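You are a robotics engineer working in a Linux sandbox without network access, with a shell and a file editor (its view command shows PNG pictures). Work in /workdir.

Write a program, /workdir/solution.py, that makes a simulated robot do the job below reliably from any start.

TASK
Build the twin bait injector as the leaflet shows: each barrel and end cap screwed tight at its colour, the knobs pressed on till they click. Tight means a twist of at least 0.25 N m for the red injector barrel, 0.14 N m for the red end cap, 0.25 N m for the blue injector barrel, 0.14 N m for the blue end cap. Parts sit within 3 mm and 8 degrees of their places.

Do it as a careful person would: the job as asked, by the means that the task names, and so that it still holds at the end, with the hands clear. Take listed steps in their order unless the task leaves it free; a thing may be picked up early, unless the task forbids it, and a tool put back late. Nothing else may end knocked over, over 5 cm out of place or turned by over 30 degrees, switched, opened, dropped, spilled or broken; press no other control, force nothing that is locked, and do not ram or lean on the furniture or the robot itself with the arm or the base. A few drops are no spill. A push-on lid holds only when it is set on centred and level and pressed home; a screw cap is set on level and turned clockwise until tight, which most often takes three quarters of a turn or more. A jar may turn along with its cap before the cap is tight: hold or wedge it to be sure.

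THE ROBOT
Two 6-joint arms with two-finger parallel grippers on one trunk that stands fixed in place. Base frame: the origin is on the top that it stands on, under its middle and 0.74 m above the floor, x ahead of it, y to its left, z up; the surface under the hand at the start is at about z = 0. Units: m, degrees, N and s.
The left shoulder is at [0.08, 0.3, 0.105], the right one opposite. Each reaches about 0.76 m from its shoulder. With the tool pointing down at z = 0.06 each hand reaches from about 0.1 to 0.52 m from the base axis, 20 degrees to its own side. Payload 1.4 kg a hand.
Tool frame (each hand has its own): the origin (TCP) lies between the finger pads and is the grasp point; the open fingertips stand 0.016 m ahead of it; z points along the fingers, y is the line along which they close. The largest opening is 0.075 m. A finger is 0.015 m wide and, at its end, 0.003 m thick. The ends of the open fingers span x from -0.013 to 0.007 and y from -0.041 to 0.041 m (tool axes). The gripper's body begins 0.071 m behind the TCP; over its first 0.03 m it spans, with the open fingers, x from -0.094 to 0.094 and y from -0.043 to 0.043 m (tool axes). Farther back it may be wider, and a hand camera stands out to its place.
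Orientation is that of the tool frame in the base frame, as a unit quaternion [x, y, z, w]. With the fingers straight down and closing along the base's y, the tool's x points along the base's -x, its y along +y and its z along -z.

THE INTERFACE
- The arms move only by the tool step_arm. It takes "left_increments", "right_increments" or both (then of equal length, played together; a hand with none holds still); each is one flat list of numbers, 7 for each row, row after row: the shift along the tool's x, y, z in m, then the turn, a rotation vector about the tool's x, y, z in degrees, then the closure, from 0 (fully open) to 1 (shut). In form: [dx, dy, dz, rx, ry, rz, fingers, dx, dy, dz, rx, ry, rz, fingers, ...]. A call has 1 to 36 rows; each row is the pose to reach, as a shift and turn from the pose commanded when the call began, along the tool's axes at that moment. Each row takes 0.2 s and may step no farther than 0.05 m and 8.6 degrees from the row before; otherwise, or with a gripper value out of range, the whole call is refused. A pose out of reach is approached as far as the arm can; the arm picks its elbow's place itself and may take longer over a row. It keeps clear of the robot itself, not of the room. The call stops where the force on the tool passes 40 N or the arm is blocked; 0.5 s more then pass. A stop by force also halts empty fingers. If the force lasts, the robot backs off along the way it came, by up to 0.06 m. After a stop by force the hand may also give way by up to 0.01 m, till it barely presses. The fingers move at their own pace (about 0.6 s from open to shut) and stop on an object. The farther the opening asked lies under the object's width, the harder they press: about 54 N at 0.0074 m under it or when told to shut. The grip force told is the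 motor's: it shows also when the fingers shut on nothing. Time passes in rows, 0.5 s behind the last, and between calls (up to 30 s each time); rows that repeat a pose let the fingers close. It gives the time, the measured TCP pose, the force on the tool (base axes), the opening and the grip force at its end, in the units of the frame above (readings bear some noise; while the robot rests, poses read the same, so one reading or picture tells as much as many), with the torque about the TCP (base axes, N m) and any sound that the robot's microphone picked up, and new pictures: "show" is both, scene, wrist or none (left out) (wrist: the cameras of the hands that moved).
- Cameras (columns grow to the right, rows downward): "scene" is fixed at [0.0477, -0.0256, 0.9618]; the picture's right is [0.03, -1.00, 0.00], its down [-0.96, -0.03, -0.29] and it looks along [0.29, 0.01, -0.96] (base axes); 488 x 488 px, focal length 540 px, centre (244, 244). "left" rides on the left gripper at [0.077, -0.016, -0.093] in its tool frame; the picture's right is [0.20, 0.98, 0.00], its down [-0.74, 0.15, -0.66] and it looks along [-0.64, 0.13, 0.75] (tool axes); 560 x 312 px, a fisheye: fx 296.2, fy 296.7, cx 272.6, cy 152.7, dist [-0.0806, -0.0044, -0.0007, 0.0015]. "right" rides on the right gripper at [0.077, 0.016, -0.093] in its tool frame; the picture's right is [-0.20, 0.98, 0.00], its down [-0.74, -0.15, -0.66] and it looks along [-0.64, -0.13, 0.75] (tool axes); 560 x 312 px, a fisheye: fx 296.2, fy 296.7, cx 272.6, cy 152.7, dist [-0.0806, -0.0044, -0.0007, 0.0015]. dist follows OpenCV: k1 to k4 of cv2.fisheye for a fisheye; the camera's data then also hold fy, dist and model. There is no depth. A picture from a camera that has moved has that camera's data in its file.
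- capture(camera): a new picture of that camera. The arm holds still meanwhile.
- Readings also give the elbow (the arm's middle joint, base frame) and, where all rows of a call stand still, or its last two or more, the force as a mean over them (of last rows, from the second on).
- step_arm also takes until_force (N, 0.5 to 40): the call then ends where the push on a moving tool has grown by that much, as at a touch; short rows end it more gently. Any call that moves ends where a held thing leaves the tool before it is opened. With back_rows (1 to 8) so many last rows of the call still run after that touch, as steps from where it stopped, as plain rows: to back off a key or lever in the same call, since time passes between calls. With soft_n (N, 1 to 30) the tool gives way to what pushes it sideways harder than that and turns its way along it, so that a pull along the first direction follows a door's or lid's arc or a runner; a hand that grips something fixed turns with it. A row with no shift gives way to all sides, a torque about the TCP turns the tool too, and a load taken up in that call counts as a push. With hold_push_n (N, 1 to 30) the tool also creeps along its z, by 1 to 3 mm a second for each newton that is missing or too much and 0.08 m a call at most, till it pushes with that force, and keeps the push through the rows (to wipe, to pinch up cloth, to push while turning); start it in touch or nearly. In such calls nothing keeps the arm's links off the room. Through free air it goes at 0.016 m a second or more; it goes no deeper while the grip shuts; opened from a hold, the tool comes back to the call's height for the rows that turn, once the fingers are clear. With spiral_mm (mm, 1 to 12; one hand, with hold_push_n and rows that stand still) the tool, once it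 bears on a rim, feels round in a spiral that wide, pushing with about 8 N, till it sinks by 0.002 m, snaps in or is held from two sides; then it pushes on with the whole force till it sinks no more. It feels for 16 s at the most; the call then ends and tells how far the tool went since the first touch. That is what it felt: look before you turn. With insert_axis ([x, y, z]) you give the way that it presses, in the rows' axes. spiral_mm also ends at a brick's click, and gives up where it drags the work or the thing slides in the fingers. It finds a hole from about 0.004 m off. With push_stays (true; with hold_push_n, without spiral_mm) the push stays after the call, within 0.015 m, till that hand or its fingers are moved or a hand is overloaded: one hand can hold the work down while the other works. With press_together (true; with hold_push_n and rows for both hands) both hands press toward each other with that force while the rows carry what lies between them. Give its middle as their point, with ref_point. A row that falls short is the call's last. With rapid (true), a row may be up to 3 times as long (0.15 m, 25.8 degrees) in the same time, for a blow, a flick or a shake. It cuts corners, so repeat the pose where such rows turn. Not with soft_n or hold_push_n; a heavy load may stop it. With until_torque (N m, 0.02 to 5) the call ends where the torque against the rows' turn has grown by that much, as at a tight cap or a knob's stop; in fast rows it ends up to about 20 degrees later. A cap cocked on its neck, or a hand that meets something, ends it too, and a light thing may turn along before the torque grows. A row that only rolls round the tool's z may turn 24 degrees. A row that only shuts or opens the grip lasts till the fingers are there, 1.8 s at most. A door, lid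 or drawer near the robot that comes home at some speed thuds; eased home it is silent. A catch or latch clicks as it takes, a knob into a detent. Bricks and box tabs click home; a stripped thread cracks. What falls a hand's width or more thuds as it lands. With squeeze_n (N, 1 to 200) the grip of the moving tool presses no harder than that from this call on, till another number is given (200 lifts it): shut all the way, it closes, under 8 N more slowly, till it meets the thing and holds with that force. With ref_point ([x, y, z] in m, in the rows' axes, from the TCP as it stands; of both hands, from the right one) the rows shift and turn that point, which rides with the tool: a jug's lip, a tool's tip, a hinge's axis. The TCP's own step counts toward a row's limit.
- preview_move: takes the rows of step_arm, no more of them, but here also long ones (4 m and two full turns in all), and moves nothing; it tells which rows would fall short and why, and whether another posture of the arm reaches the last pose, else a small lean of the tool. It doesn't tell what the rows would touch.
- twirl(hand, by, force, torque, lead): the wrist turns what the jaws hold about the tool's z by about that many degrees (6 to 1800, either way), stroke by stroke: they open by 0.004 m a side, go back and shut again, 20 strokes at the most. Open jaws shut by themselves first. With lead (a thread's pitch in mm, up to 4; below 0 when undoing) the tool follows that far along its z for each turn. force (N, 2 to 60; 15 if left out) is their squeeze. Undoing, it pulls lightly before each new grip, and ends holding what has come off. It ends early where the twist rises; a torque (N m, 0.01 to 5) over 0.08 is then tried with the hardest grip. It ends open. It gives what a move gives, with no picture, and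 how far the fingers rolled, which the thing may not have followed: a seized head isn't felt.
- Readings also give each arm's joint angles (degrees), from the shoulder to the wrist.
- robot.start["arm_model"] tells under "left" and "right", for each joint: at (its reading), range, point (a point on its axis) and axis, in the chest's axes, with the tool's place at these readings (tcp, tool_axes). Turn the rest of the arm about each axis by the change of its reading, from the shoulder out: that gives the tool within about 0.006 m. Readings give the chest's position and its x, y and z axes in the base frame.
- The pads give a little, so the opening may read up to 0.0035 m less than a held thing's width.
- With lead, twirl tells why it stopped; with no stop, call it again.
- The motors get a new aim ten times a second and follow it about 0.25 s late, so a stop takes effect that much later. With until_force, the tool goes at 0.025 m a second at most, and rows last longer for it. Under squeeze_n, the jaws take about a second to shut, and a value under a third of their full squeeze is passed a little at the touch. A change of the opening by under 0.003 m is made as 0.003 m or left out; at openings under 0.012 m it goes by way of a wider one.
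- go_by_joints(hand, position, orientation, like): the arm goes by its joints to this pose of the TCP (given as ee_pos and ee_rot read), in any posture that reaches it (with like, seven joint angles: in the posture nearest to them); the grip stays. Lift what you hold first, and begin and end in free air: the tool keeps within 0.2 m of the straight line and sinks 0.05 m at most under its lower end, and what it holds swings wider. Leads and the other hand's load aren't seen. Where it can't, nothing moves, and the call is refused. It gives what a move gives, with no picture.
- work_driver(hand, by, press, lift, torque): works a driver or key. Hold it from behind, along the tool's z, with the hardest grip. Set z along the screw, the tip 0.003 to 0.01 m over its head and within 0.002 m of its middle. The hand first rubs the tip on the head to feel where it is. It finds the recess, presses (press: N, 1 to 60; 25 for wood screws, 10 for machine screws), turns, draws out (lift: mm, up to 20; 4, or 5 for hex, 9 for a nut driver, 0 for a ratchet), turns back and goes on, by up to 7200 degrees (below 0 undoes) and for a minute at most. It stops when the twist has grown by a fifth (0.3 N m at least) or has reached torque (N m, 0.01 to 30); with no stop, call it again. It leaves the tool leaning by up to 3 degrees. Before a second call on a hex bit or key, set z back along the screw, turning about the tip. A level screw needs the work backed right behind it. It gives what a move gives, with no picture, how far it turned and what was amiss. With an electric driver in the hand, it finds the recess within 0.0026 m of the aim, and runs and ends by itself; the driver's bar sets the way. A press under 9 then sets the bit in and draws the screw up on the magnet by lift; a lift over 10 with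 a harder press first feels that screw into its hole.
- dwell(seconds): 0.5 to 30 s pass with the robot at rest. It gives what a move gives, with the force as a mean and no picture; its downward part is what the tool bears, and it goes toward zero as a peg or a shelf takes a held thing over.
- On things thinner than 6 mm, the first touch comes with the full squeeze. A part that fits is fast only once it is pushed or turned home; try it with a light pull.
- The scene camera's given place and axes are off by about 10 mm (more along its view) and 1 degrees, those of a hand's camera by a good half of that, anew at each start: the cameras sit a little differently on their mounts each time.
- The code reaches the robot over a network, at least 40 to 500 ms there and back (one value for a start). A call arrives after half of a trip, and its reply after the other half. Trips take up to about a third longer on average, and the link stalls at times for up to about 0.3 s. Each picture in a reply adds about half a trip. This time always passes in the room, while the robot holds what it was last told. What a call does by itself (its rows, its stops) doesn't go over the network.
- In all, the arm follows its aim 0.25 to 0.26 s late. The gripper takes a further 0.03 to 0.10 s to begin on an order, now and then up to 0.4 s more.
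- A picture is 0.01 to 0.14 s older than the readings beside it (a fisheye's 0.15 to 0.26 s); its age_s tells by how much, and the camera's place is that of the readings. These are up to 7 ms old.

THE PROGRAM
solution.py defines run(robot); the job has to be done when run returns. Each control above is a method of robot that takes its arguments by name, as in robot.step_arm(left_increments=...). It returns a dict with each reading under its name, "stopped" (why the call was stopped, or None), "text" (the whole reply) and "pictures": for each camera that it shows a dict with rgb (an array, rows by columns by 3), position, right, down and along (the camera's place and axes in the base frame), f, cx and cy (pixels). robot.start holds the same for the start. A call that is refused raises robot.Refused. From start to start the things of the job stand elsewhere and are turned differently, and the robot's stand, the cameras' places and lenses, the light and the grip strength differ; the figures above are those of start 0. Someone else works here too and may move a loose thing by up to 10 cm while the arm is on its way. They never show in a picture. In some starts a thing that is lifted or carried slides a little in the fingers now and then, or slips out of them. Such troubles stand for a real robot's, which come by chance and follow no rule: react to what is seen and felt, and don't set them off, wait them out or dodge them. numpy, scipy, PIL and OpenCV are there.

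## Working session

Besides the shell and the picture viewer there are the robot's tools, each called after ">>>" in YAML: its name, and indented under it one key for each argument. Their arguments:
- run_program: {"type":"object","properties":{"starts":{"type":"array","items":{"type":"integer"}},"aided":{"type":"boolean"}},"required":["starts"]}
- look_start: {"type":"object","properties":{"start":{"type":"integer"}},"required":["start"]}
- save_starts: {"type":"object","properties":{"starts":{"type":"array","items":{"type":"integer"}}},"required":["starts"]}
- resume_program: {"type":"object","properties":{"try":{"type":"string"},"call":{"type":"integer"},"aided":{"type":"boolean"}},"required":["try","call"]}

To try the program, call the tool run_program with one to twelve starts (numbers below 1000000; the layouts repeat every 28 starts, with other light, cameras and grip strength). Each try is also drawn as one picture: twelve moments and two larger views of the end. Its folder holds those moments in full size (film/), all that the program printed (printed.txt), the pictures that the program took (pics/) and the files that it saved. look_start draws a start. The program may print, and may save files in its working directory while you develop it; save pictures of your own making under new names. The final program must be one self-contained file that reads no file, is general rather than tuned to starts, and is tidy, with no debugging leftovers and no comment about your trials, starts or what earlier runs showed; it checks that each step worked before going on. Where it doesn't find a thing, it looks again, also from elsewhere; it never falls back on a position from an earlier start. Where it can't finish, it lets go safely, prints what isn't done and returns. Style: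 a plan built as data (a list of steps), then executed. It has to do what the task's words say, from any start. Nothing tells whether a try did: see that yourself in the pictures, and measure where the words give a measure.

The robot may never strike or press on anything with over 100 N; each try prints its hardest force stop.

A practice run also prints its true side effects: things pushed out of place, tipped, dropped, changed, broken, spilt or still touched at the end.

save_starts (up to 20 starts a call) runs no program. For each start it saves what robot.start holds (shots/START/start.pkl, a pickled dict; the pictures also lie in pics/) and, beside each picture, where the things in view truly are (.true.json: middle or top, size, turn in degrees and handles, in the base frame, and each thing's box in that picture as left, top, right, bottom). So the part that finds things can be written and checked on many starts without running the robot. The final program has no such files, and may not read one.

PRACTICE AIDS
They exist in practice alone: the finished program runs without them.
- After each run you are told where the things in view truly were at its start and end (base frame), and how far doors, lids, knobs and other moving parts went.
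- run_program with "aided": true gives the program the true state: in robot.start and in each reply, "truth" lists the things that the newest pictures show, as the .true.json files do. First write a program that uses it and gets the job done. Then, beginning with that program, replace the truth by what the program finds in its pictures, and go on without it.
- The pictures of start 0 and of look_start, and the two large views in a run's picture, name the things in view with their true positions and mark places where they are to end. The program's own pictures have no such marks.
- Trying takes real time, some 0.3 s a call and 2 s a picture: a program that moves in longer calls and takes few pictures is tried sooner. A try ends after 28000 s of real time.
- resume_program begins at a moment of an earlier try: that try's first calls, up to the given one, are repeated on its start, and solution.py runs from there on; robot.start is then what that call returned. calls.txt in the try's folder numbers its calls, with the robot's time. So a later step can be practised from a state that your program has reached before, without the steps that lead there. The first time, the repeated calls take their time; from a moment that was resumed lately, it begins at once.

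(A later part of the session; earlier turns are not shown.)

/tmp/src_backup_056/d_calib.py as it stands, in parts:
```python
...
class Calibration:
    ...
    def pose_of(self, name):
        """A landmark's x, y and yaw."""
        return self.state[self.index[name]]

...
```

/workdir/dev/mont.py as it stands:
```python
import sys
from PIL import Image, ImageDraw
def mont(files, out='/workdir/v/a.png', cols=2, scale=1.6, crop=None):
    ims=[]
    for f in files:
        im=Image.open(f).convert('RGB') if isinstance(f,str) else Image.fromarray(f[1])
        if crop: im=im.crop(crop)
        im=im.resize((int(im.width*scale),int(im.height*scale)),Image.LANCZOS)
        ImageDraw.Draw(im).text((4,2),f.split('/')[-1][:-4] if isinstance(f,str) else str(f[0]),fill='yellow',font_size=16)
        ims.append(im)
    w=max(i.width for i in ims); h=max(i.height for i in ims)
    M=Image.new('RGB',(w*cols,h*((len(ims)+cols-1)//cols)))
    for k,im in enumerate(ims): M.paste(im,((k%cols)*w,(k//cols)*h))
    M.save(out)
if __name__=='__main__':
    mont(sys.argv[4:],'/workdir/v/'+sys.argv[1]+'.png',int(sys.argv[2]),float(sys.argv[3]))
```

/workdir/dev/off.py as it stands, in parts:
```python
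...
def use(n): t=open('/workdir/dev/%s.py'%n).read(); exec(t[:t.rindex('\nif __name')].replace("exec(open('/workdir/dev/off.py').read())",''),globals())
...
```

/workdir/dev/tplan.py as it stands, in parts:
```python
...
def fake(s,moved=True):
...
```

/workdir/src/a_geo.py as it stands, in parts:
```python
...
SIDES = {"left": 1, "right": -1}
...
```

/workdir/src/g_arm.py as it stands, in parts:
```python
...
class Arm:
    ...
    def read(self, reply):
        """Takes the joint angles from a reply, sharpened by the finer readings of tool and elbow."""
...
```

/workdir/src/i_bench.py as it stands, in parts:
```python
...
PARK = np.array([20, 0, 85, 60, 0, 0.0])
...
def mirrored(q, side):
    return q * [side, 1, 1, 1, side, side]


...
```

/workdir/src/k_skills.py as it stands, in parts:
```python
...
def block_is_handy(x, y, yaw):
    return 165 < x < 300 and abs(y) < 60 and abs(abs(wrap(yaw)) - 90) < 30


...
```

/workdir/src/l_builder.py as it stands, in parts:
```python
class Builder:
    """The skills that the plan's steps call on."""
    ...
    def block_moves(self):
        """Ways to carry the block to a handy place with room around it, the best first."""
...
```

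```bash
cd /workdir; cat src/a_geo.py src/f_room.py; cat dev/tplan.py dev/off.py dev/rec.py
```

```text
"""Builds the twin bait injector with two arms, guided by the two hand cameras.

Lengths are in millimetres, angles in degrees, poses are 4 x 4 matrices.
"""
from collections import Counter, namedtuple
from contextlib import suppress
from itertools import islice

import cv2
import numpy as np
from scipy.spatial import ConvexHull
from scipy.spatial.transform import Rotation


class Failure(Exception):
    """A try at a step did not work."""


class Slip(Failure):
    """A held thing has left the fingers, if only for a moment."""


class Resistance(Failure):
    """A turning move was stopped by the torque against it."""


class NoWay(Failure):
    """A move could not be planned; nothing has moved."""


# ---------------------------------------------------------------- poses

UP = np.array([0.0, 0.0, 1.0])


def shift(x=0.0, y=0.0, z=0.0):
    x, y, z = np.broadcast_arrays(x, y, z)
    pose = np.tile(np.eye(4), x.shape + (1, 1))
    pose[..., 0, 3], pose[..., 1, 3], pose[..., 2, 3] = x, y, z
    return pose


def turn(axis, angle):
    angle = np.radians(angle)
    pose = np.tile(np.eye(4), np.shape(angle) + (1, 1))
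    i, j = (axis + 1) % 3, (axis + 2) % 3
    pose[..., i, i] = pose[..., j, j] = np.cos(angle)
    pose[..., j, i], pose[..., i, j] = np.sin(angle), -np.sin(angle)
    return pose


def rx(angle):
    return turn(0, angle)


def ry(angle):
    return turn(1, angle)


def rz(angle):
    return turn(2, angle)


def frame(axes, origin):
    pose = np.eye(4)
    pose[:3, :3], pose[:3, 3] = axes, origin
    return pose


def twist(vector):
    """The pose with this shift and rotation vector."""
    vector = np.asarray(vector, float)
    flat = vector.reshape(-1, 6)
    pose = shift(*flat[:, :3].T)
    pose[:, :3, :3] = Rotation.from_rotvec(np.radians(flat[:, 3:])).as_matrix()
    return pose.reshape(vector.shape[:-1] + (4, 4))


def untwist(pose):
    flat = pose.reshape(-1, 4, 4)
    spin = np.degrees(Rotation.from_matrix(flat[:, :3, :3]).as_rotvec())
    return np.hstack([flat[:, :3, 3], spin]).reshape(pose.shape[:-2] + (6,))


def inv(pose):
    return np.linalg.inv(pose)


def apply(pose, points):
    points = np.asarray(points, float)
    if points.ndim == 1:
        return pose[..., :3, :3] @ points + pose[..., :3, 3]
    return points @ np.swapaxes(pose[..., :3, :3], -1, -2) + pose[..., None, :3, 3]


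def norm(vector):
    return np.linalg.norm(vector, axis=-1)


def unit(vector):
    return vector / (norm(vector)[..., None] + 1e-12)


def angle_between(a, b):
    return np.degrees(np.arccos(np.clip(np.sum(unit(a) * unit(b), -1), -1, 1)))


def turning(a, b):
    """The least turn that takes one direction to another."""
    return twist([0, 0, 0, *unit(np.cross(a, b)) * angle_between(a, b)])


def about(point, spin):
    return shift(*point) @ spin @ shift(*-point)


def heading(vector):
    return np.degrees(np.arctan2(vector[..., 1], vector[..., 0]))


def wrap(angle):
    return (angle + 180) % 360 - 180


# ---------------------------------------------------------------- arm geometry

SIDES = {"left": 1, "right": -1}
DOWN = ry(180)
LOWER = np.array([-140, -88, 2, -88, -88, -118.0])
UPPER = np.array([140, 118, 175, 88, 88, 118.0])
JOINT_AXES = (2, 1, 1, 1, 0, 2)
FLANGE_TO_TOOL = shift(-44, 0, -166.3) @ DOWN
HAND_BALLS = np.array([(x, side * y, z, radius) for side in (1, -1) for x, y, z, radius in
                       ((82, 18, -109, 16), (-46, 0, -150, 32), (-8, 31, -4, 15), (-4, 45, -48, 14), (-11, 43, -65, 21), (-72, 42, -65, 22))])


def chain(side, q):
    """The frames of the six joints and of the tool."""
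    q = np.moveaxis(np.asarray(q, float), -1, 0)
    steps = [shift(60, 300 * side, 105) @ rz(q[0]), shift(x=20) @ ry(q[1]), shift(z=264) @ ry(q[2] - 90),
             shift(245, 0, 60) @ ry(q[3] - 90), shift(z=-74) @ rx(q[4]), rz(q[5]), FLANGE_TO_TOOL]
    frames = steps[:1]
    for step in steps[1:]:
        frames.append(frames[-1] @ step)
    return frames


def forward(side, q):
    return chain(side, q)[-1]


def inverse(side, tool):
    """Joint angles for a tool pose; NaN where the arm is too short."""
    flange = tool @ inv(FLANGE_TO_TOOL)
    wrist = flange[..., :3, 3] - [60, 300 * side, 105]
    swing = heading(wrist)
    local = rz(-swing) @ flange
    pitch = np.arctan2(local[..., 0, 2], local[..., 2, 2])
    lean = -np.arcsin(np.clip(local[..., 1, 2], -1, 1))
    roll = np.arctan2(local[..., 1, 0], local[..., 1, 1])
    out = norm(wrist[..., :2]) - 20 + 74 * np.sin(pitch)
    up = wrist[..., 2] + 74 * np.cos(pitch)
    upper, fore = 264.0, np.hypot(245, 60)
    cosine = (out ** 2 + up ** 2 - upper ** 2 - fore ** 2) / (2 * upper * fore)
    bend = np.arccos(np.where(np.abs(cosine) < 1, cosine, np.nan))
    shoulder = np.arctan2(out, up) - np.arctan2(fore * np.sin(bend), upper + fore * np.cos(bend))
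    elbow = bend + np.arctan2(60, 245)
    angles = np.degrees([shoulder, elbow, pitch + np.pi - shoulder - elbow, lean, roll])
    return np.stack([swing, *angles], -1)


def body_gap(q):
    """How far the hand, as a set of balls, is from the arm's own foot, shoulder and upper arm."""
    frames = chain(0, q)
    balls = apply(frames[-1], HAND_BALLS[:, :3])
    local = apply(inv(frames[1]) @ frames[-1], HAND_BALLS[:, :3])
    foot = norm(balls - np.clip(balls, (83, -85, 47), (83, 85, 47))) - 22
    upper_arm = norm(local - np.clip(local, 0, (0, 0, 264))) - 40
    return np.min(np.min([foot, norm(local) - 50, upper_arm], 0) - HAND_BALLS[:, 3], -1)


def joint_room(q):
    """How many degrees the joints are from their nearest limit, or from folding the hand onto the arm."""
    room = np.array(np.nan_to_num(np.minimum(q - LOWER, UPPER - q), nan=-90).min(-1))
    folded = (room > -5) & (q[..., 2] > 95)
    room[folded] = np.minimum(room[folded], (body_gap(q[folded]) - 3.5) / 3)
    return room


def joint_torques(side, q, point, force, torque=(0, 0, 0)):
    """What a load at a point amounts to at each joint, in N m."""
    frames = chain(side, q)
    return np.stack([np.sum((np.cross(point - f[..., :3, 3], force) / 1000 + torque) * f[..., :3, axis], -1)
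                     for f, axis in zip(frames, JOINT_AXES)], -1)


def weight_torques(side, q):
    """Roughly what the arm's own weight puts on each joint, in N m."""
    frames = chain(side, q)
    masses = [(1, (0, 0, 132), 1.3), (2, (122, 0, 30), 1.0), (3, (0, 0, -74), 0.45), (5, (0, 0, -60), 0.9)]
    return sum(joint_torques(side, q, apply(frames[link], place), -9.8 * mass * UP) * (np.arange(6) <= link)
               for link, place, mass in masses)


# ---------------------------------------------------------------- keeping clear


class Obstacles:
    """A height map of the table top, widened by each of several margins."""
    MARGINS = (0, 1, 2, 4, 7, 11, 16)

    def __init__(self, things, clutter, widened=True):
        heights = clutter.copy()
        for shape, pose in things:
            for solid in shape.solids:
                self.draw(heights, apply(pose, solid) - [*CORNER, 0])
        self.maps = [heights]
        for step in np.diff(self.MARGINS) if widened else ():
            disc = norm(np.moveaxis(np.indices((2 * step + 1,) * 2), 0, -1) - step) < step + 0.3
            self.maps.append(cv2.dilate(self.maps[-1], disc.astype(np.uint8)))

    def draw(self, heights, corners):
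        low = np.clip(corners[:, :2].min(0).astype(int), 0, EXTENT - 1)
        high = np.clip(corners[:, :2].max(0).astype(int) + 2, 1, EXTENT)
        patch = heights[low[0]:high[0], low[1]:high[1]]
        cells = np.argwhere(np.ones(patch.shape)) + low
        outline = ConvexHull(corners[:, :2]).equations
        inside = (cells @ outline[:, :2].T + outline[:, 2]).max(1) < 0.3
        roofs = np.unique(ConvexHull(corners).equations.round(4), axis=0)
        roofs = roofs[roofs[:, 2] > 0.02]
        top = (-(cells @ roofs[:, :2].T + roofs[:, 3] - 0.4) / roofs[:, 2]).min(1)
        np.maximum(patch, (np.minimum(top, corners[:, 2].max()) * inside).reshape(patch.shape), out=patch)

    def cells(self, points):
        x, y = (np.clip(points[..., axis] - CORNER[axis] + 0.5, 0, EXTENT[axis] - 1).astype(np.int32)
                for axis in (0, 1))
        return x * EXTENT[1] + y

    def height(self, points, margin=0):
        return self.maps[self.MARGINS.index(margin)].ravel()[self.cells(points)]

    def distances(self, height):
        """For each place of the grid, the distance to the nearest thing that is at least so high."""
        return cv2.distanceTransform((self.height(GRID) < height).astype(np.uint8), cv2.DIST_L2, 5) * CELL

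    def clearance(self, clouds, headroom):
        """The sideways room of each cloud of points, when lowered by the headroom; -1 where it has none."""
        cells, z = self.cells(clouds).ravel(), (clouds[..., 2] - headroom).ravel()
        room, close = np.full(len(clouds), float(self.MARGINS[-1])), np.arange(len(cells))
        for heights, less in zip(self.maps[::-1], self.MARGINS[-2::-1] + (-1,)):
            close = close[z[close] < heights.ravel()[cells[close]]]
            room[close // clouds.shape[1]] = less
        return room


def hand_cloud(side, opening):
    jaw = FINGER_SKIN + [0, opening / 2, 0]
    return np.vstack([jaw, jaw * [1, -1, 1], BODY_SKIN[side]])


def link_cloud(side, q):
    frames = chain(side, q)
    return np.concatenate([apply(frames[link], points) for link, points in LINK_SKINS.items()], -2)
exec(open('/workdir/dev/off.py').read())
from layouts import truth
use('prof')
def log(*a): pass
def fake(s,moved=True):
    b=Bench.__new__(Bench); cal=b.calibration=Calibration(); b.parts=parts_list(); b.fixed=[(MAST,np.eye(4))]; b.clutter=np.zeros(EXTENT,np.float32); b.arms={}
    for n in SIDES:
        a=Arm.__new__(Arm); a.name,a.side,a.calibration,a.held=n,SIDES[n],cal,None; b.arms[n]=a
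    T=[t for t in truth(s) if 'size' in t]; rng=np.random.default_rng(s)
    for t in T:
        c=np.array(t['centre'])*1000; n=t['name']
        if 'block' in n: cal.set_landmark('block',*c[:2],t['yaw'],(1,1,1))
        if 'brace' in n or 'link' in n: P=shift(*c[:2])@rz(t['yaw'])@shift(y=92); cal.set_landmark('left board' if 'brace' in n else 'right board',*P[:2,3],t['yaw'],(1,1,1))
    if len(cal.known)<3: return None
    for p in b.parts.values():
        ts=sorted([t for t in T if KINDS.get(kind_of(t['name'])) is p.kind],key=lambda t:-t['centre'][1]*SIDES[p.side])
        if not ts: continue
        t=ts[0]; way=t['yaw']+(90*rng.choice([-1,1]) if p.kind.round else 0)
        p.pose=shift(*np.array(t['centre'])*1000)@rz(way)@ry(t['tilt'])@shift(*-p.kind.shape.centre)
    if moved: cal.set_landmark('block',200,0,-90,(1,1,1))
    return b
ORDER=['insert at red','insert at blue','ring at red','ring at blue','red barrel','blue barrel','brace','rod at red','rod at blue','red cap','blue cap','link','knob at red','knob at blue']
if __name__=='__main__':
  for k,K in KINDS.items(): print(k,len(grip_options(K)[0]),end='; ')
  for s in map(int,sys.argv[1:]):
    b=fake(s); print('\nstart',s)
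    if b is None: continue
    for n in ORDER:
        p=b.parts[n]; o='  %-14s t%3.0f'%(n,angle_between(p.pose[:3,2],UP))
        for it in range(4):
            t0=time.time()
            try: tr=plan_transfer(b,p)
            except NoWay as e: o+=' NOWAY'; break
            g=tr.grip; th=wrap(np.degrees(np.arctan2(g[0,2],g[2,2]))-180)
            o+=' | %s m%.1f th%.0f h%.0f op%.0f/%.0f %s %.1fs'%(tr.arm.name[0],tr.merit,th,(inv(g)@[0,0,8,1])[2],tr.opening,tr.width,'seat' if tr.sink.watch else 'to %s t%.0f'%(tr.sink.pose[:2,3].round(),angle_between(tr.sink.pose[:3,2],UP)),time.time()-t0)
            if tr.sink.watch: break
            p.pose=tr.sink.pose
        p.pose=b.block@p.seat
        if 'to' in o or 'NOWAY' in o or 'm-' in o: print(o)
import sys,glob,pickle,time; sys.path.insert(0,'/workdir/dev')
for _f in sorted(glob.glob('/workdir/src/[a-y]_*.py')): exec(compile(open(_f).read(),_f,'exec'))
from mont import mont
np.set_printoptions(precision=2,suppress=True,linewidth=200)
def overlay(shot,items,s=2,crop=None,others=[]):
    im=cv2.resize(np.clip(shot.rgb,0,255).astype(np.uint8),None,fx=s,fy=s,interpolation=cv2.INTER_CUBIC); U=[]
    fing=[(a,inv(shot.camera)@b) for a,b in fingers_at(shot.tool,shot.opening)+others]
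    for k,(shape,pose) in enumerate(items):
        view=inv(shot.camera)@pose; ch,ol=shot.visible_edges(shape,view,fing); uv=shot.project(apply(view,shape.points[ch])); U.append(uv)
        for (u,v),o in zip(uv,ol): cv2.circle(im,(int(((u+.5)*s-.5)*8),int(((v+.5)*s-.5)*8)),7,(255,0,255) if o else (0,255,255),-1,cv2.LINE_AA,3)
    if crop:
        c=(shot.pixels(apply(items[0][1],items[0][0].centre))*s).astype(int); im=np.pad(im,((crop,crop),(crop,crop),(0,0))); c=np.clip(c,0,[560*s,312*s]).astype(int); im=im[c[1]:c[1]+2*crop,c[0]:c[0]+2*crop]
    return np.ascontiguousarray(im)
def ray(s,u,v):
    p=(np.array([u,v],float)-s.middle)/s.focal; r=norm(p); a=r
    k1,k2,k3,k4=s.distortion
    for i in range(20): q=a*a; a=r/(1+q*(k1+q*(k2+q*(k3+q*k4))))
    return s.camera[:3,:3]@np.r_[np.sin(a)*p/r,np.cos(a)]
def hit(s,u,v,z=0):
    d=ray(s,u,v); o=s.camera[:3,3]; return o+d*(z-o[2])/d[2]
def tri(*obs):
    A=0;b=0
    for s,u,v in obs: d=ray(s,u,v); P=np.eye(3)-np.outer(d,d); A=A+P; b=b+P@s.camera[:3,3]
    return np.linalg.solve(A,b)
def load(run,want=None):
    D=pickle.load(open(glob.glob('/workdir/runs/%s*'%run)[0]+'/shots.pkl','rb') if not run.startswith('/') else open(run+'/shots.pkl','rb')); S=[]
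    P=sorted((f for f in glob.glob(glob.glob('/workdir/runs/%s*'%run)[0]+'/pics/*.png') if 'scene' not in f),key=lambda f:int(f.split('/')[-1].split('_')[0]))[-len(D['shots']):]
    for d,f in zip(D['shots'],P):
        if want is not None and not want(d['n']): continue
        if 'raw' not in d: d['raw']=cv2.imread(f)[...,::-1]; assert d['name'] in f.split('/')[-1]
        s=Shot.__new__(Shot); s.__dict__.update(d); s.mask=None; s.rgb=(s.raw*(1 if s.gains is None else s.gains)).astype(np.float32); s.layers={}; s.floors={}; S.append(s)
    cal=Calibration(); cal.state,cal.covariance,cal.known=D['cal']
    return cal,S,D
def bench_from(run):
    _,S,D=load(run); b=Bench.__new__(Bench); b.calibration=Calibration(); b.parts=parts_list(); b.arms={}; b.fixed=[(MAST,np.eye(4))]; b.clutter=np.zeros(EXTENT,np.float32)
    for s in S:
        if s.tag=='park': b.calibration.fit_fingers(s)
    b.overview=[s for s in S if s.tag=='survey']
    for s in b.overview: s.settle(*b.calibration.place(s,b.calibration.state))
    b.understand(b.overview); return b,S,D
def use(n): t=open('/workdir/dev/%s.py'%n).read(); exec(t[:t.rindex('\nif __name')].replace("exec(open('/workdir/dev/off.py').read())",''),globals())
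class _R: pass
def bench_ck(run, n, start=24):
    D=pickle.load(open(glob.glob('/workdir/runs/%s*/ck_%d.pkl'%(run,n))[0],'rb')); r=_R(); r.start=pickle.load(open('/workdir/shots/%d/start.pkl'%start,'rb')); B=Builder(r); b=B.bench; c=b.calibration
    c.state,c.covariance,c.known=D['cal']; b.fixed=[(MAST,np.eye(4)),(LEAFLET,D['fixed'])]; b.clutter=D['clutter'].astype(np.float32)
    if b.clutter.shape!=tuple(EXTENT): b.clutter=np.kron(b.clutter,np.ones((CELL,CELL),np.float32))
    for k,d in D['parts'].items(): b.parts[k].__dict__.update(d)
    for k,d in D['arms'].items(): b.arms[k].__dict__.update(d); b.arms[k].held=b.parts[d['held']] if d['held'] else None
    return B,b
log=print


# ---- development only: logging
import pickle, time, traceback
np.set_printoptions(precision=2, suppress=True, linewidth=200)
_logf = None
class Rec:
    def __init__(s, r): s.r, s.start, s.Refused, s.n, s.t, s.truth = r, r.start, r.Refused, 0, r.start['time'], {}
    def __getattr__(s, name):
        def call(**kw):
            o = getattr(s.r, name)(**kw); s.n += 1; s.t = o.get('time', s.t); s.last = o
            return o
        return call
REC = None; SHOTS = []
def log(*a):
    global _logf
    if _logf is None: _logf = open('log.txt', 'w')
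    print('%4d %5.0f %4.0f' % (REC.n, REC.t, time.process_time()), *[np.round(x, 2) if isinstance(x, (float, np.floating)) else x for x in a], file=_logf, flush=True)
_picture = Arm.picture
def _pic(self):
    s = _picture(self); s.truth = REC.last.get('truth'); s.n = REC.n; s.tag = TAG[0]; s.gains = self.gains; SHOTS.append(s)
    for o in SHOTS[-60:-45]:
        if o not in BENCH[0].overview: o.rgb = o.layers = o.floors = o.mask = None
    return s
Arm.picture = _pic
TAG = ['']
def save_shots(bench, extra=None):
    L = []
    for s in SHOTS:
        d = {k: v for k, v in s.__dict__.items() if k not in ('rgb', 'layers', 'floors', 'shares', 'raw', 'mask')}; d['gains'] = bench.arms[s.name].gains; L.append(d)
    c = bench.calibration
    pickle.dump(dict(shots=L, cal=(c.state, c.covariance, c.known), fixed=[p for _, p in bench.fixed], extra=extra), open('shots.pkl', 'wb'))
import os, copyreg
def _strip(s):
    d = {k: v for k, v in s.__dict__.items() if k not in ('rgb', 'layers', 'floors', 'shares', 'mask')}; return _unstrip, (d,)
def _unstrip(d):
    s = Shot.__new__(Shot); s.__dict__.update(d); s.rgb = (s.raw * (1 if s.gains is None else s.gains)).astype(np.float32); s.layers = {}; s.floors = {}; s.mask = None; return s
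def checkpoint(B, label):
    b = B.bench; c = b.calibration
    arms = {n: {k: (v.name if k == 'held' and v else v) for k, v in a.__dict__.items() if k not in ('robot', 'calibration', 'reply', 'mate')} for n, a in b.arms.items()}
    parts = {n: {k: v for k, v in p.__dict__.items() if k not in ('kind', 'seat', 'home')} for n, p in b.parts.items()}
    pickle.dump(dict(cal=(c.state, c.covariance, c.known), arms=arms, parts=parts, fixed=b.fixed[-1][1], clutter=b.clutter[::CELL, ::CELL].astype(np.float16), label=label), open('ck_%d.pkl' % REC.n, 'wb'))
    log('CHECKPOINT', REC.n, label)
def restore(B, run, n):
    import glob
    D = pickle.load(open(glob.glob('/workdir/runs/%s*/ck_%d.pkl' % (run, n))[0], 'rb')); b = B.bench; c = b.calibration; REC.n = n
    c.state, c.covariance, c.known = D['cal']; b.fixed = [(MAST, np.eye(4)), (LEAFLET, D['fixed'])]; b.clutter = D['clutter'].astype(np.float32); b.surveyed, b.sweeps = True, 2
    if b.clutter.shape != tuple(EXTENT): b.clutter = np.kron(b.clutter, np.ones((CELL, CELL), np.float32))
    for k, d in D['parts'].items(): b.parts[k].__dict__.update(d)
    for k, d in D['arms'].items():
        b.arms[k].__dict__.update(d); b.arms[k].held = b.parts[d['held']] if d['held'] else None
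def truth_of(part):
    key = {'insert': 'insert', 'ring': 'seal', 'barrel': 'injector barrel', 'brace': 'brace', 'rod': 'plunger', 'cap': 'end cap', 'link': 'link bar', 'knob': 'knob'}[part.kind.name]
    L = [t for s in SHOTS[-2:] for t in s.truth or [] if key in t['name'] and 'size' in t]
    if not L or part.pose is None: return ''
    t = min(L, key=lambda t: norm(np.array(t['centre']) * 1000 - part.centre)); return 'T', [round(v * 1000) for v in t['centre']], t['tilt']
BENCH = [None]
_init = Bench.__init__
def _bi(self, robot): _init(self, robot); BENCH[0] = self
Bench.__init__ = _bi
_run = run
def run(robot):
    global REC
    REC = Rec(robot)
    try: _run(REC)
    finally: save_shots(BENCH[0])
def go_on(robot, run, n, last=None):
    B, b = resumed(robot, run, n); import glob
    label = pickle.load(open(glob.glob('/workdir/runs/%s*/ck_%d.pkl' % (run, n))[0], 'rb'))['label']; T = [title(s) for s in PLAN]
    try: log('undone', execute(PLAN[T.index(label) + 1:T.index(last) + 1 if last else None], B))
    finally: save_shots(b)
MOVES = []
_play = Arm.play
def _pl(self, aims, **o):
    q0, a0, t0 = self.q.copy(), self.aim.copy(), REC.t; _play(self, aims, **o)
    if self.reply.get('heard'): log('   heard', self.reply['heard'])
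    MOVES.append(dict(name=self.name, q0=q0, a0=a0, t0=t0, aims=np.array(aims), q=self.q.copy(), t=REC.t, n=REC.n, tag=TAG[0], F=np.array(self.reply[self.name + '_force'] + self.reply[self.name + '_ft_torque'])))
Arm.play = _pl
def save_moves(): pickle.dump(MOVES, open('moves.pkl', 'wb'))
def resumed(robot, run, n):
    global REC
    REC = Rec(robot); B = Builder(REC); restore(B, run, n)
    for a in B.bench.arms.values(): a.read(robot.start)
    return B, B.bench
def T(f, *x, **k):
    try: f(*x, **k); return True
    except Failure as e: log('   STOP', str(e)[:75])
```

```bash
cd /workdir; cat dev/cover2.py; cat dev/layouts.py; cat dev/sm.sh; dev/sm.sh 057 | head -60; sed -n 1,100p src/b_shapes.py
```

```text
exec(open('/workdir/dev/off.py').read())
_,S,D=load('057_start4',lambda n:n==124); s=S[0]; s.ignore(); rng=np.random.default_rng(0)
X,Y=np.meshgrid(np.arange(100,600,15),np.arange(-615,616,15),indexing='ij'); P=np.dstack([X,Y,0*X+15]).reshape(-1,3)
W=((norm(P[:,:2]-[60,300])>75)&(norm(P[:,:2]-[60,-300])>75))*(1+2*((np.abs(P[:,1])<160)&(P[:,0]<360)))*np.where((P[:,0]>520)&(np.abs(P[:,1])<200),0,1)
def qual(q):
    T=forward(1,q)@MOUNTS['left']; c=apply(inv(T),P); v=sample(s.mask,s.project(c))*(c[...,2]>0); d=norm(c); steep=(T[...,2,3][...,None]-15)/d
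    v=v*np.clip((330/d)**2,0,1)*(d<480)*ramp(steep,.45,.65); return v
def both(v): return v+v.reshape(v.shape[:-1]+X.shape)[...,::-1].reshape(v.shape)
Q=np.column_stack([rng.choice(np.arange(*r),9000) for r in ((-50,40,5),(-45,16,5),(65,125,5),(55,86,5),(-50,51,5),(-110,111,10))]).astype(float)
H=apply(forward(1,Q),hand_cloud(1,75)[::7]); ok=(H[...,2].min(1)>208)&(H[...,1].min(1)>20)&(H[...,0].max(1)<470)&(H[...,1].max(1)<500)&(joint_room(Q)>2.9)
Q=Q[ok]; V=np.array([both(qual(q)) for q in Q],np.float32); print(len(Q))
f=lambda t:((1-np.exp(-t/1.2))*W).sum(-1)/W.sum()
ch=[]
for k in range(9): ch.append(np.argmax(f(V[ch].sum(0)+V)))
for it in range(3):
  for k in range(9): ch[k]=np.argmax(f(V[ch[:k]+ch[k+1:]].sum(0)+V))
import itertools
R=Q[ch]; cost=lambda a,b:(np.abs(a-b)*[2,2,2,1,1,.6]).max(); C=[[cost(a,b) for b in [*R,PARK]] for a in [*R,PARK]]
o=min(itertools.permutations(range(9)),key=lambda o:sum(C[a][b] for a,b in zip((9,)+o,o+(9,)))); R=R[list(o)]; print(R.astype(int).tolist())
path=np.concatenate([np.linspace(a,b,12) for a,b in zip([PARK,*R],[*R,PARK])]); H=apply(forward(1,path),hand_cloud(1,75)); print(H.min((0,1)),H.max((0,1)))
ims=[]
for q in (SURVEY,SURVEY-[0,0,9,0,0,0],R):
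    t=both(qual(q)).sum(0); print(f(t)); ims.append(cv2.resize(np.uint8(np.clip(t.reshape(X.shape)[::-1,::-1]*70,0,255)),None,fx=5,fy=5,interpolation=0))
cv2.imwrite('v/a.png',np.hstack([np.pad(i,3,constant_values=255) for i in ims]))
import json,glob,pickle,numpy as np,cv2
def truth(s):
    L={}
    for f in glob.glob(f'/workdir/shots/{s}/pics/*.true.json'):
        for t in json.load(open(f))['things']: L[(t['name'],tuple(t['centre']))]=t
    return list(L.values())
if __name__=='__main__':
    W,H=400,230;S=330
    M=np.full((H*7,W*4,3),255,np.uint8)
    for s in range(27):
        ox,oy=(s%4)*W,(s//4)*H
        P=lambda x,y:(int(ox+W/2-y*S),int(oy+H-5-x*S))
        def rect(c,sz,yaw,col,th=1):
            a=np.radians(yaw);R=np.array([[np.cos(a),-np.sin(a)],[np.sin(a),np.cos(a)]])
            cv2.polylines(M,[np.array([P(*(np.array(c[:2])+R@[u*sz[0]/2,v*sz[1]/2])) for u,v in((1,1),(1,-1),(-1,-1),(-1,1))])],True,col,th,cv2.LINE_AA)
        cv2.rectangle(M,(ox,oy),(ox+W-1,oy+H-1),(0,0,0)); cv2.putText(M,str(s),(ox+4,oy+16),0,.55,(0,0,0),1)
        for y in(.3,-.3): cv2.circle(M,P(.06,y),10,(0,0,0),1); cv2.circle(M,P(.06,y),int(.42*S),(220,220,220),1) if 0 else None
        cv2.drawMarker(M,P(.25,0),(0,160,0),0,8)
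        d=pickle.load(open(f'/workdir/shots/{s}/start.pkl','rb')); c=d['pictures']['scene']['position']; cv2.drawMarker(M,P(c[0],c[1]),(200,0,200),1,8) if abs(c[1])<.6 and 0<c[0]<.68 else None
        for t in truth(s):
            n=t['name'];c=t['centre']
            if 'block' in n: rect(c,t['size'],t['yaw'],(90,90,90),2)
            elif 'brace' in n or 'link' in n:
                rect(c,t['size'],t['yaw'],(0,0,0)); a=np.radians(t['yaw']); rect(np.array(c[:2])+.092*np.array([-np.sin(a),np.cos(a)]),(.15,.235),t['yaw'],(40,140,200))
            elif 'board' in n: pass
            elif 'size' not in t: cv2.circle(M,P(*c[:2]),18,(200,150,80),1)
            else:
                col=(0,0,230) if 'red' in n else (230,0,0) if 'blue' in n else (0,170,200) if 'insert' in n else (0,110,255) if 'ring' in n else (0,0,0) if 'knob' in n else (150,150,150)
                if 'barrel' in n and t['tilt']>30: rect(c,(.036,.085),t['yaw'],col,2)
                else: cv2.circle(M,P(*c[:2]),int(t['size'][0]/2*S+.5),col,-1 if t['tilt']<10 else 1)
    cv2.imwrite('/workdir/v/a.png',M)
#!/bin/bash
# sm.sh RUNS...: one summary per run
for r in "$@"; do for d in /workdir/runs/$r*; do f=$d/log.txt; echo "== $(basename $d) steps $(grep -c CHECKPOINT $f) last: $(tail -1 $f | cut -c1-60) dips $(grep -c dipped $f) plans $(grep -c ' plan ' $f) checks $(grep -c ' check ' $f)"; grep -A${CTX:-0} "TROUBLE" $f | grep -v '^--' | cut -c1-200; grep "heard" $f | grep -v snap | awk '{printf "%s:%s ",$1,$5} END {if (NR) print ""}'; done; done
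== 057_start1 steps 22 last: 1091  2869  158 CHECKPOINT 1091 clear hands dips 14 plans 20 checks 19
 197   540   57 TROUBLE fit red barrel Slip('stopped in row 8 (left hand): the held thing left the tool; the commanded pose is now the measured one') 
 799  2161  138 TROUBLE screw blue cap Failure('the blue cap was not gripped for turning') 
== 057_start4 steps 2 last: 1101  2458  276 TROUBLE fit insert at red Failure('the inser dips 0 plans 0 checks 0
  61   150   30 TROUBLE bring block Failure('the block is not where it was') 
 154   343   53 TROUBLE fit insert at red Failure('the block was not found') 
 390   885  112 TROUBLE fit insert at red Failure('the insert at red was not found') 
 634  1418  158 TROUBLE fit insert at red Failure('the insert at red was not found') 
 727  1615  185 TROUBLE fit insert at red Failure('the block was not found') 
 865  1932  228 TROUBLE fit insert at red Failure('the block was not found') 
1101  2458  276 TROUBLE fit insert at red Failure('the insert at red was not found') 
== 057_start6 steps 1 last:  270   596   57 TROUBLE bring block NoWay('no way to move th dips 0 plans 0 checks 0
  50    99   27 TROUBLE bring block NoWay('no way to move the block was found') 
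  94   215   35 TROUBLE bring block NoWay('no way to move the block was found') 
 138   311   40 TROUBLE bring block NoWay('no way to move the block was found') 
 182   406   45 TROUBLE bring block NoWay('no way to move the block was found') 
 226   500   51 TROUBLE bring block NoWay('no way to move the block was found') 
 270   596   57 TROUBLE bring block NoWay('no way to move the block was found') 
== 057_start7 steps 1 last:  270   588   47 TROUBLE bring block NoWay("out of the right  dips 0 plans 0 checks 0
  50   100   28 TROUBLE bring block NoWay("out of the right arm's reach") 
  94   215   33 TROUBLE bring block NoWay("out of the right arm's reach") 
 138   310   37 TROUBLE bring block NoWay("out of the right arm's reach") 
 182   402   40 TROUBLE bring block NoWay("out of the right arm's reach") 
 226   495   44 TROUBLE bring block NoWay("out of the right arm's reach") 
 270   588   47 TROUBLE bring block NoWay("out of the right arm's reach") 


# ---------------------------------------------------------------- shapes


def circle(radius, z, x=0.0, y=0.0):
    count = 48 if radius > 10 else 32 if radius > 4 else 16
    angle = np.arange(count) * 2 * np.pi / count
    radius = radius / np.sqrt(np.cos(np.pi / count))
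    return np.stack([x + radius * np.cos(angle), y + radius * np.sin(angle), np.full(count, float(z))], 1)


def rectangle(x0, x1, y0, y1, z):
    return np.array([[x0, y0, z], [x1, y0, z], [x1, y1, z], [x0, y1, z]], float)


def box(x0, x1, y0, y1, z0, z1):
    return np.vstack([rectangle(x0, x1, y0, y1, z0), rectangle(x0, x1, y0, y1, z1)])


def lathe(*profile, x=0.0, y=0.0):
    """A convex body of revolution from (radius, height) pairs."""
    widest = max(radius for radius, _ in profile)
    return np.vstack([circle(widest, z) * [radius / widest, radius / widest, 1] for radius, z in profile]) + [x, y, 0]


def cylinder(radius, z0, z1, x=0.0, y=0.0):
    return lathe((radius, z0), (radius, z1), x=x, y=y)


def along(a, b, spacing):
    count = max(1, round(norm(b - a) / spacing))
    return a + (b - a) * ((np.arange(count) + 0.5) / count)[:, None]


class Shape:
    """Convex solids, and the edges by which a camera knows them.

    Loops are further edges on a top (+1) or bottom (-1) face, such as the rim of a hole or a
    painted patch, each with the colour that it encloses if that is a dependable one.
    """

    def __init__(self, solids, colour=None, loops=(), edged=None, spacing=3.0):
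        self.solids, self.colour = solids, colour
        self.corners = np.vstack(solids)
        self.centre = (self.corners.min(0) + self.corners.max(0)) / 2
        self.radius = norm(self.corners - self.centre).max()
        hulls = [ConvexHull(solid) for solid in solids]
        planes = [np.unique(hull.equations.round(5), axis=0) for hull in hulls]
        self.planes = np.vstack(planes)
        self.triangles = np.vstack([hull.points[hull.simplices] for hull in hulls])
        self.first_plane = np.cumsum([0] + [len(p) for p in planes[:-1]])
        edges = []
        for hull in hulls[:edged]:
            for face, others in enumerate(hull.neighbors):
                for corner, other in enumerate(others):
                    one, two = hull.equations[face, :3], hull.equations[other, :3]
                    if other > face and one @ two < 0.9999:
                        a, b = hull.points[np.delete(hull.simplices[face], corner)]
                        edges.append((a, b, one, two, one + two, one @ two < 0.9, ""))
        for loop, facing, inside in loops:
            for a, b in zip(loop, np.roll(loop, -1, 0)):
                edges.append((a, b, facing * UP, facing * UP, np.cross(b - a, UP), True, inside))
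        samples = [(point, unit(b - a), one, two, unit(out), sharp, inside)
                   for a, b, one, two, out, sharp, inside in edges for point in along(a, b, spacing)]
        if samples:
            self.points, self.tangents, self.one, self.two, self.outward, self.sharp, self.inside = (
                np.array(column) for column in zip(*samples))

    def distance(self, points):
        """No more than the distance of the points from the shape; below zero inside it."""
        heights = points @ self.planes[:, :3].T + self.planes[:, 3]
        return np.maximum.reduceat(heights, self.first_plane, axis=-1).min(-1)

    def hides(self, points, eye, grow=0.0, start=0.0):
        """Whether the lines from the points to the eye pass through the shape."""
        height = points @ self.planes[:, :3].T + self.planes[:, 3] - grow
        slope = (eye - points) @ self.planes[:, :3].T
        crossing = -height / np.where(np.abs(slope) < 1e-9, 1e-9, slope)
        enter = np.maximum.reduceat(np.where(slope < -1e-9, crossing, -np.inf), self.first_plane, axis=1)
        leave = np.minimum.reduceat(np.where(slope < -1e-9, np.inf, crossing), self.first_plane, axis=1)
        return (np.maximum(enter, start) < np.minimum(leave, 1)).any(1)


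BOSS_X, BOSS_TOP, BODY_TOP, BOARD_TOP, INSERT_TOP = 34.25, 48.0, 33.2, 12.0, 57.0

BLOCK = Shape(
    [box(-80, 80, -49.9, 49.9, 0, 9.6), box(-58.5, 58.5, -24.25, 24.25, 0, BODY_TOP), box(-6, 6, -44, 0, 14, 27),
     cylinder(12, 30, BOSS_TOP, x=-BOSS_X), cylinder(12, 30, BOSS_TOP, x=BOSS_X)],
    "grey",
    [(rectangle(-80, 80, -49.9, 49.9, 9.6), 1, "off table"), (rectangle(-58.5, 58.5, -24.25, 24.25, BODY_TOP), 1, ""),
     (rectangle(-57.8, -27.85, -46.3, -30.4, 10.7), 1, "red patch"),
     (rectangle(27.85, 57.8, -46.3, -30.4, 10.7), 1, "blue patch"),
     (circle(6.15, BOSS_TOP, x=-BOSS_X), 1, ""), (circle(6.15, BOSS_TOP, x=BOSS_X), 1, "")],
    edged=0, spacing=4.0)


def board_shape(side):
    """A parts board with its pegs, sockets and rests."""
    inner, outer = 38 * side, -38 * side
```

```bash
cd /workdir; cat >> dev/tplan.py <<'E'
E
python3 - <<'E'
import re
t=open('dev/tplan.py').read()
t=t.replace("a.name,a.side,a.calibration,a.held=n,SIDES[n],cal,None; b.arms[n]=a\n","a.name,a.side,a.calibration,a.held=n,SIDES[n],cal,None; b.arms[n]=a; a.q=mirrored(PARK,a.side); a.aim=a.q.copy(); a.opening=a.width=75.; a.tracked=True\n    b.arms['left'].mate,b.arms['right'].mate=b.arms['right'],b.arms['left']\n")
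open('dev/tplan.py','w').write(t)
E
cat > dev/tblock.py <<'E'
exec(open('/workdir/dev/off.py').read())
use('tplan')
for s in range(27):
    b=fake(s,False)
    if b is None: print(s,'none'); continue
    B=Builder.__new__(Builder); B.bench=b; p=b.calibration.pose_of('block'); t0=time.time()
    m=next(B.block_moves(),None)
    print(s,p.round(),block_is_handy(*p),None if m is None else (m[0].name,m[1][0,3],m[2][0,2,3],m[3]),round(time.time()-t0,1))
E
python3 dev/tblock.py 2>&1 | tail -30; python3 dev/layouts.py
```

```text
0 [ 305.   53. -131.] False ('left', np.float64(17.0), np.float64(24.0), array([210.,   0., -90.])) 0.1
1 [330.  43. -82.] False ('left', np.float64(17.0), np.float64(24.0), array([225.,  45., -90.])) 0.1
2 [ 319. -122.   10.] False ('right', np.float64(17.0), np.float64(24.0), array([225., -45.,  90.])) 0.2
3 [ 407.   41. -171.] False ('left', np.float64(-17.0), np.float64(24.0), array([225.,   0.,  90.])) 0.6
4 [ 336. -161.  -97.] False ('right', np.float64(-17.0), np.float64(24.0), array([225., -45., -90.])) 0.1
5 [390. 124. -84.] False ('left', np.float64(17.0), np.float64(45.0), array([225.,  45., -90.])) 0.1
6 [405.  52. 142.] False None 1.4
7 [ 375.   -1. -172.] False ('left', np.float64(-17.0), np.float64(24.0), array([225.,   0.,  90.])) 0.5
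8 [368.  70. -19.] False ('left', np.float64(17.0), np.float64(24.0), array([225.,  30., -90.])) 0.1
9 [416. -12.  91.] False None 1.4
10 [387.  15. 149.] False ('right', np.float64(-17.0), np.float64(24.0), array([225., -30., -90.])) 0.1
11 [ 294.   10. -134.] False ('left', np.float64(17.0), np.float64(24.0), array([225.,   0., -90.])) 0.1
12 [290.  18.  92.] True ('left', np.float64(-17.0), np.float64(24.0), array([225., -30.,  90.])) 0.1
13 [ 286. -114.  160.] False ('right', np.float64(-17.0), np.float64(45.0), array([ 180.,  -45., -108.])) 0.1
14 [ 367.  -57. -148.] False ('right', np.float64(-17.0), np.float64(24.0), array([ 180.,  -45., -108.])) 0.1
15 [ 387. -193.   90.] False ('right', np.float64(17.0), np.float64(24.0), array([180.,   0., 108.])) 0.1
16 [ 372.  -13. -176.] False ('right', np.float64(-17.0), np.float64(24.0), array([195.,   0., -72.])) 0.1
17 [ 383. -102.   38.] False ('right', np.float64(17.0), np.float64(24.0), array([180., -30.,  90.])) 0.1
18 [280. -79. 138.] False ('right', np.float64(-17.0), np.float64(24.0), array([225.,   0., -90.])) 0.1
19 [355.  70. -33.] False ('left', np.float64(17.0), np.float64(45.0), array([ 180.,   45., -108.])) 0.1
20 [312. -47.  14.] False ('left', np.float64(17.0), np.float64(24.0), array([225.,   0., -90.])) 0.1
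21 none
22 [424.  38. 111.] False ('right', np.float64(-17.0), np.float64(24.0), array([225.,  30., -90.])) 0.2
23 [310. -66. 162.] False ('right', np.float64(-17.0), np.float64(24.0), array([225., -45., -90.])) 0.1
24 [ 288.   44. -152.] False ('left', np.float64(17.0), np.float64(24.0), array([225.,  30., -90.])) 0.1
25 [301.  21. 134.] False ('left', np.float64(-17.0), np.float64(24.0), array([210.,  15., 108.])) 0.1
26 [364.  13. -27.] False ('left', np.float64(17.0), np.float64(24.0), array([225.,  30., -90.])) 0.1
```

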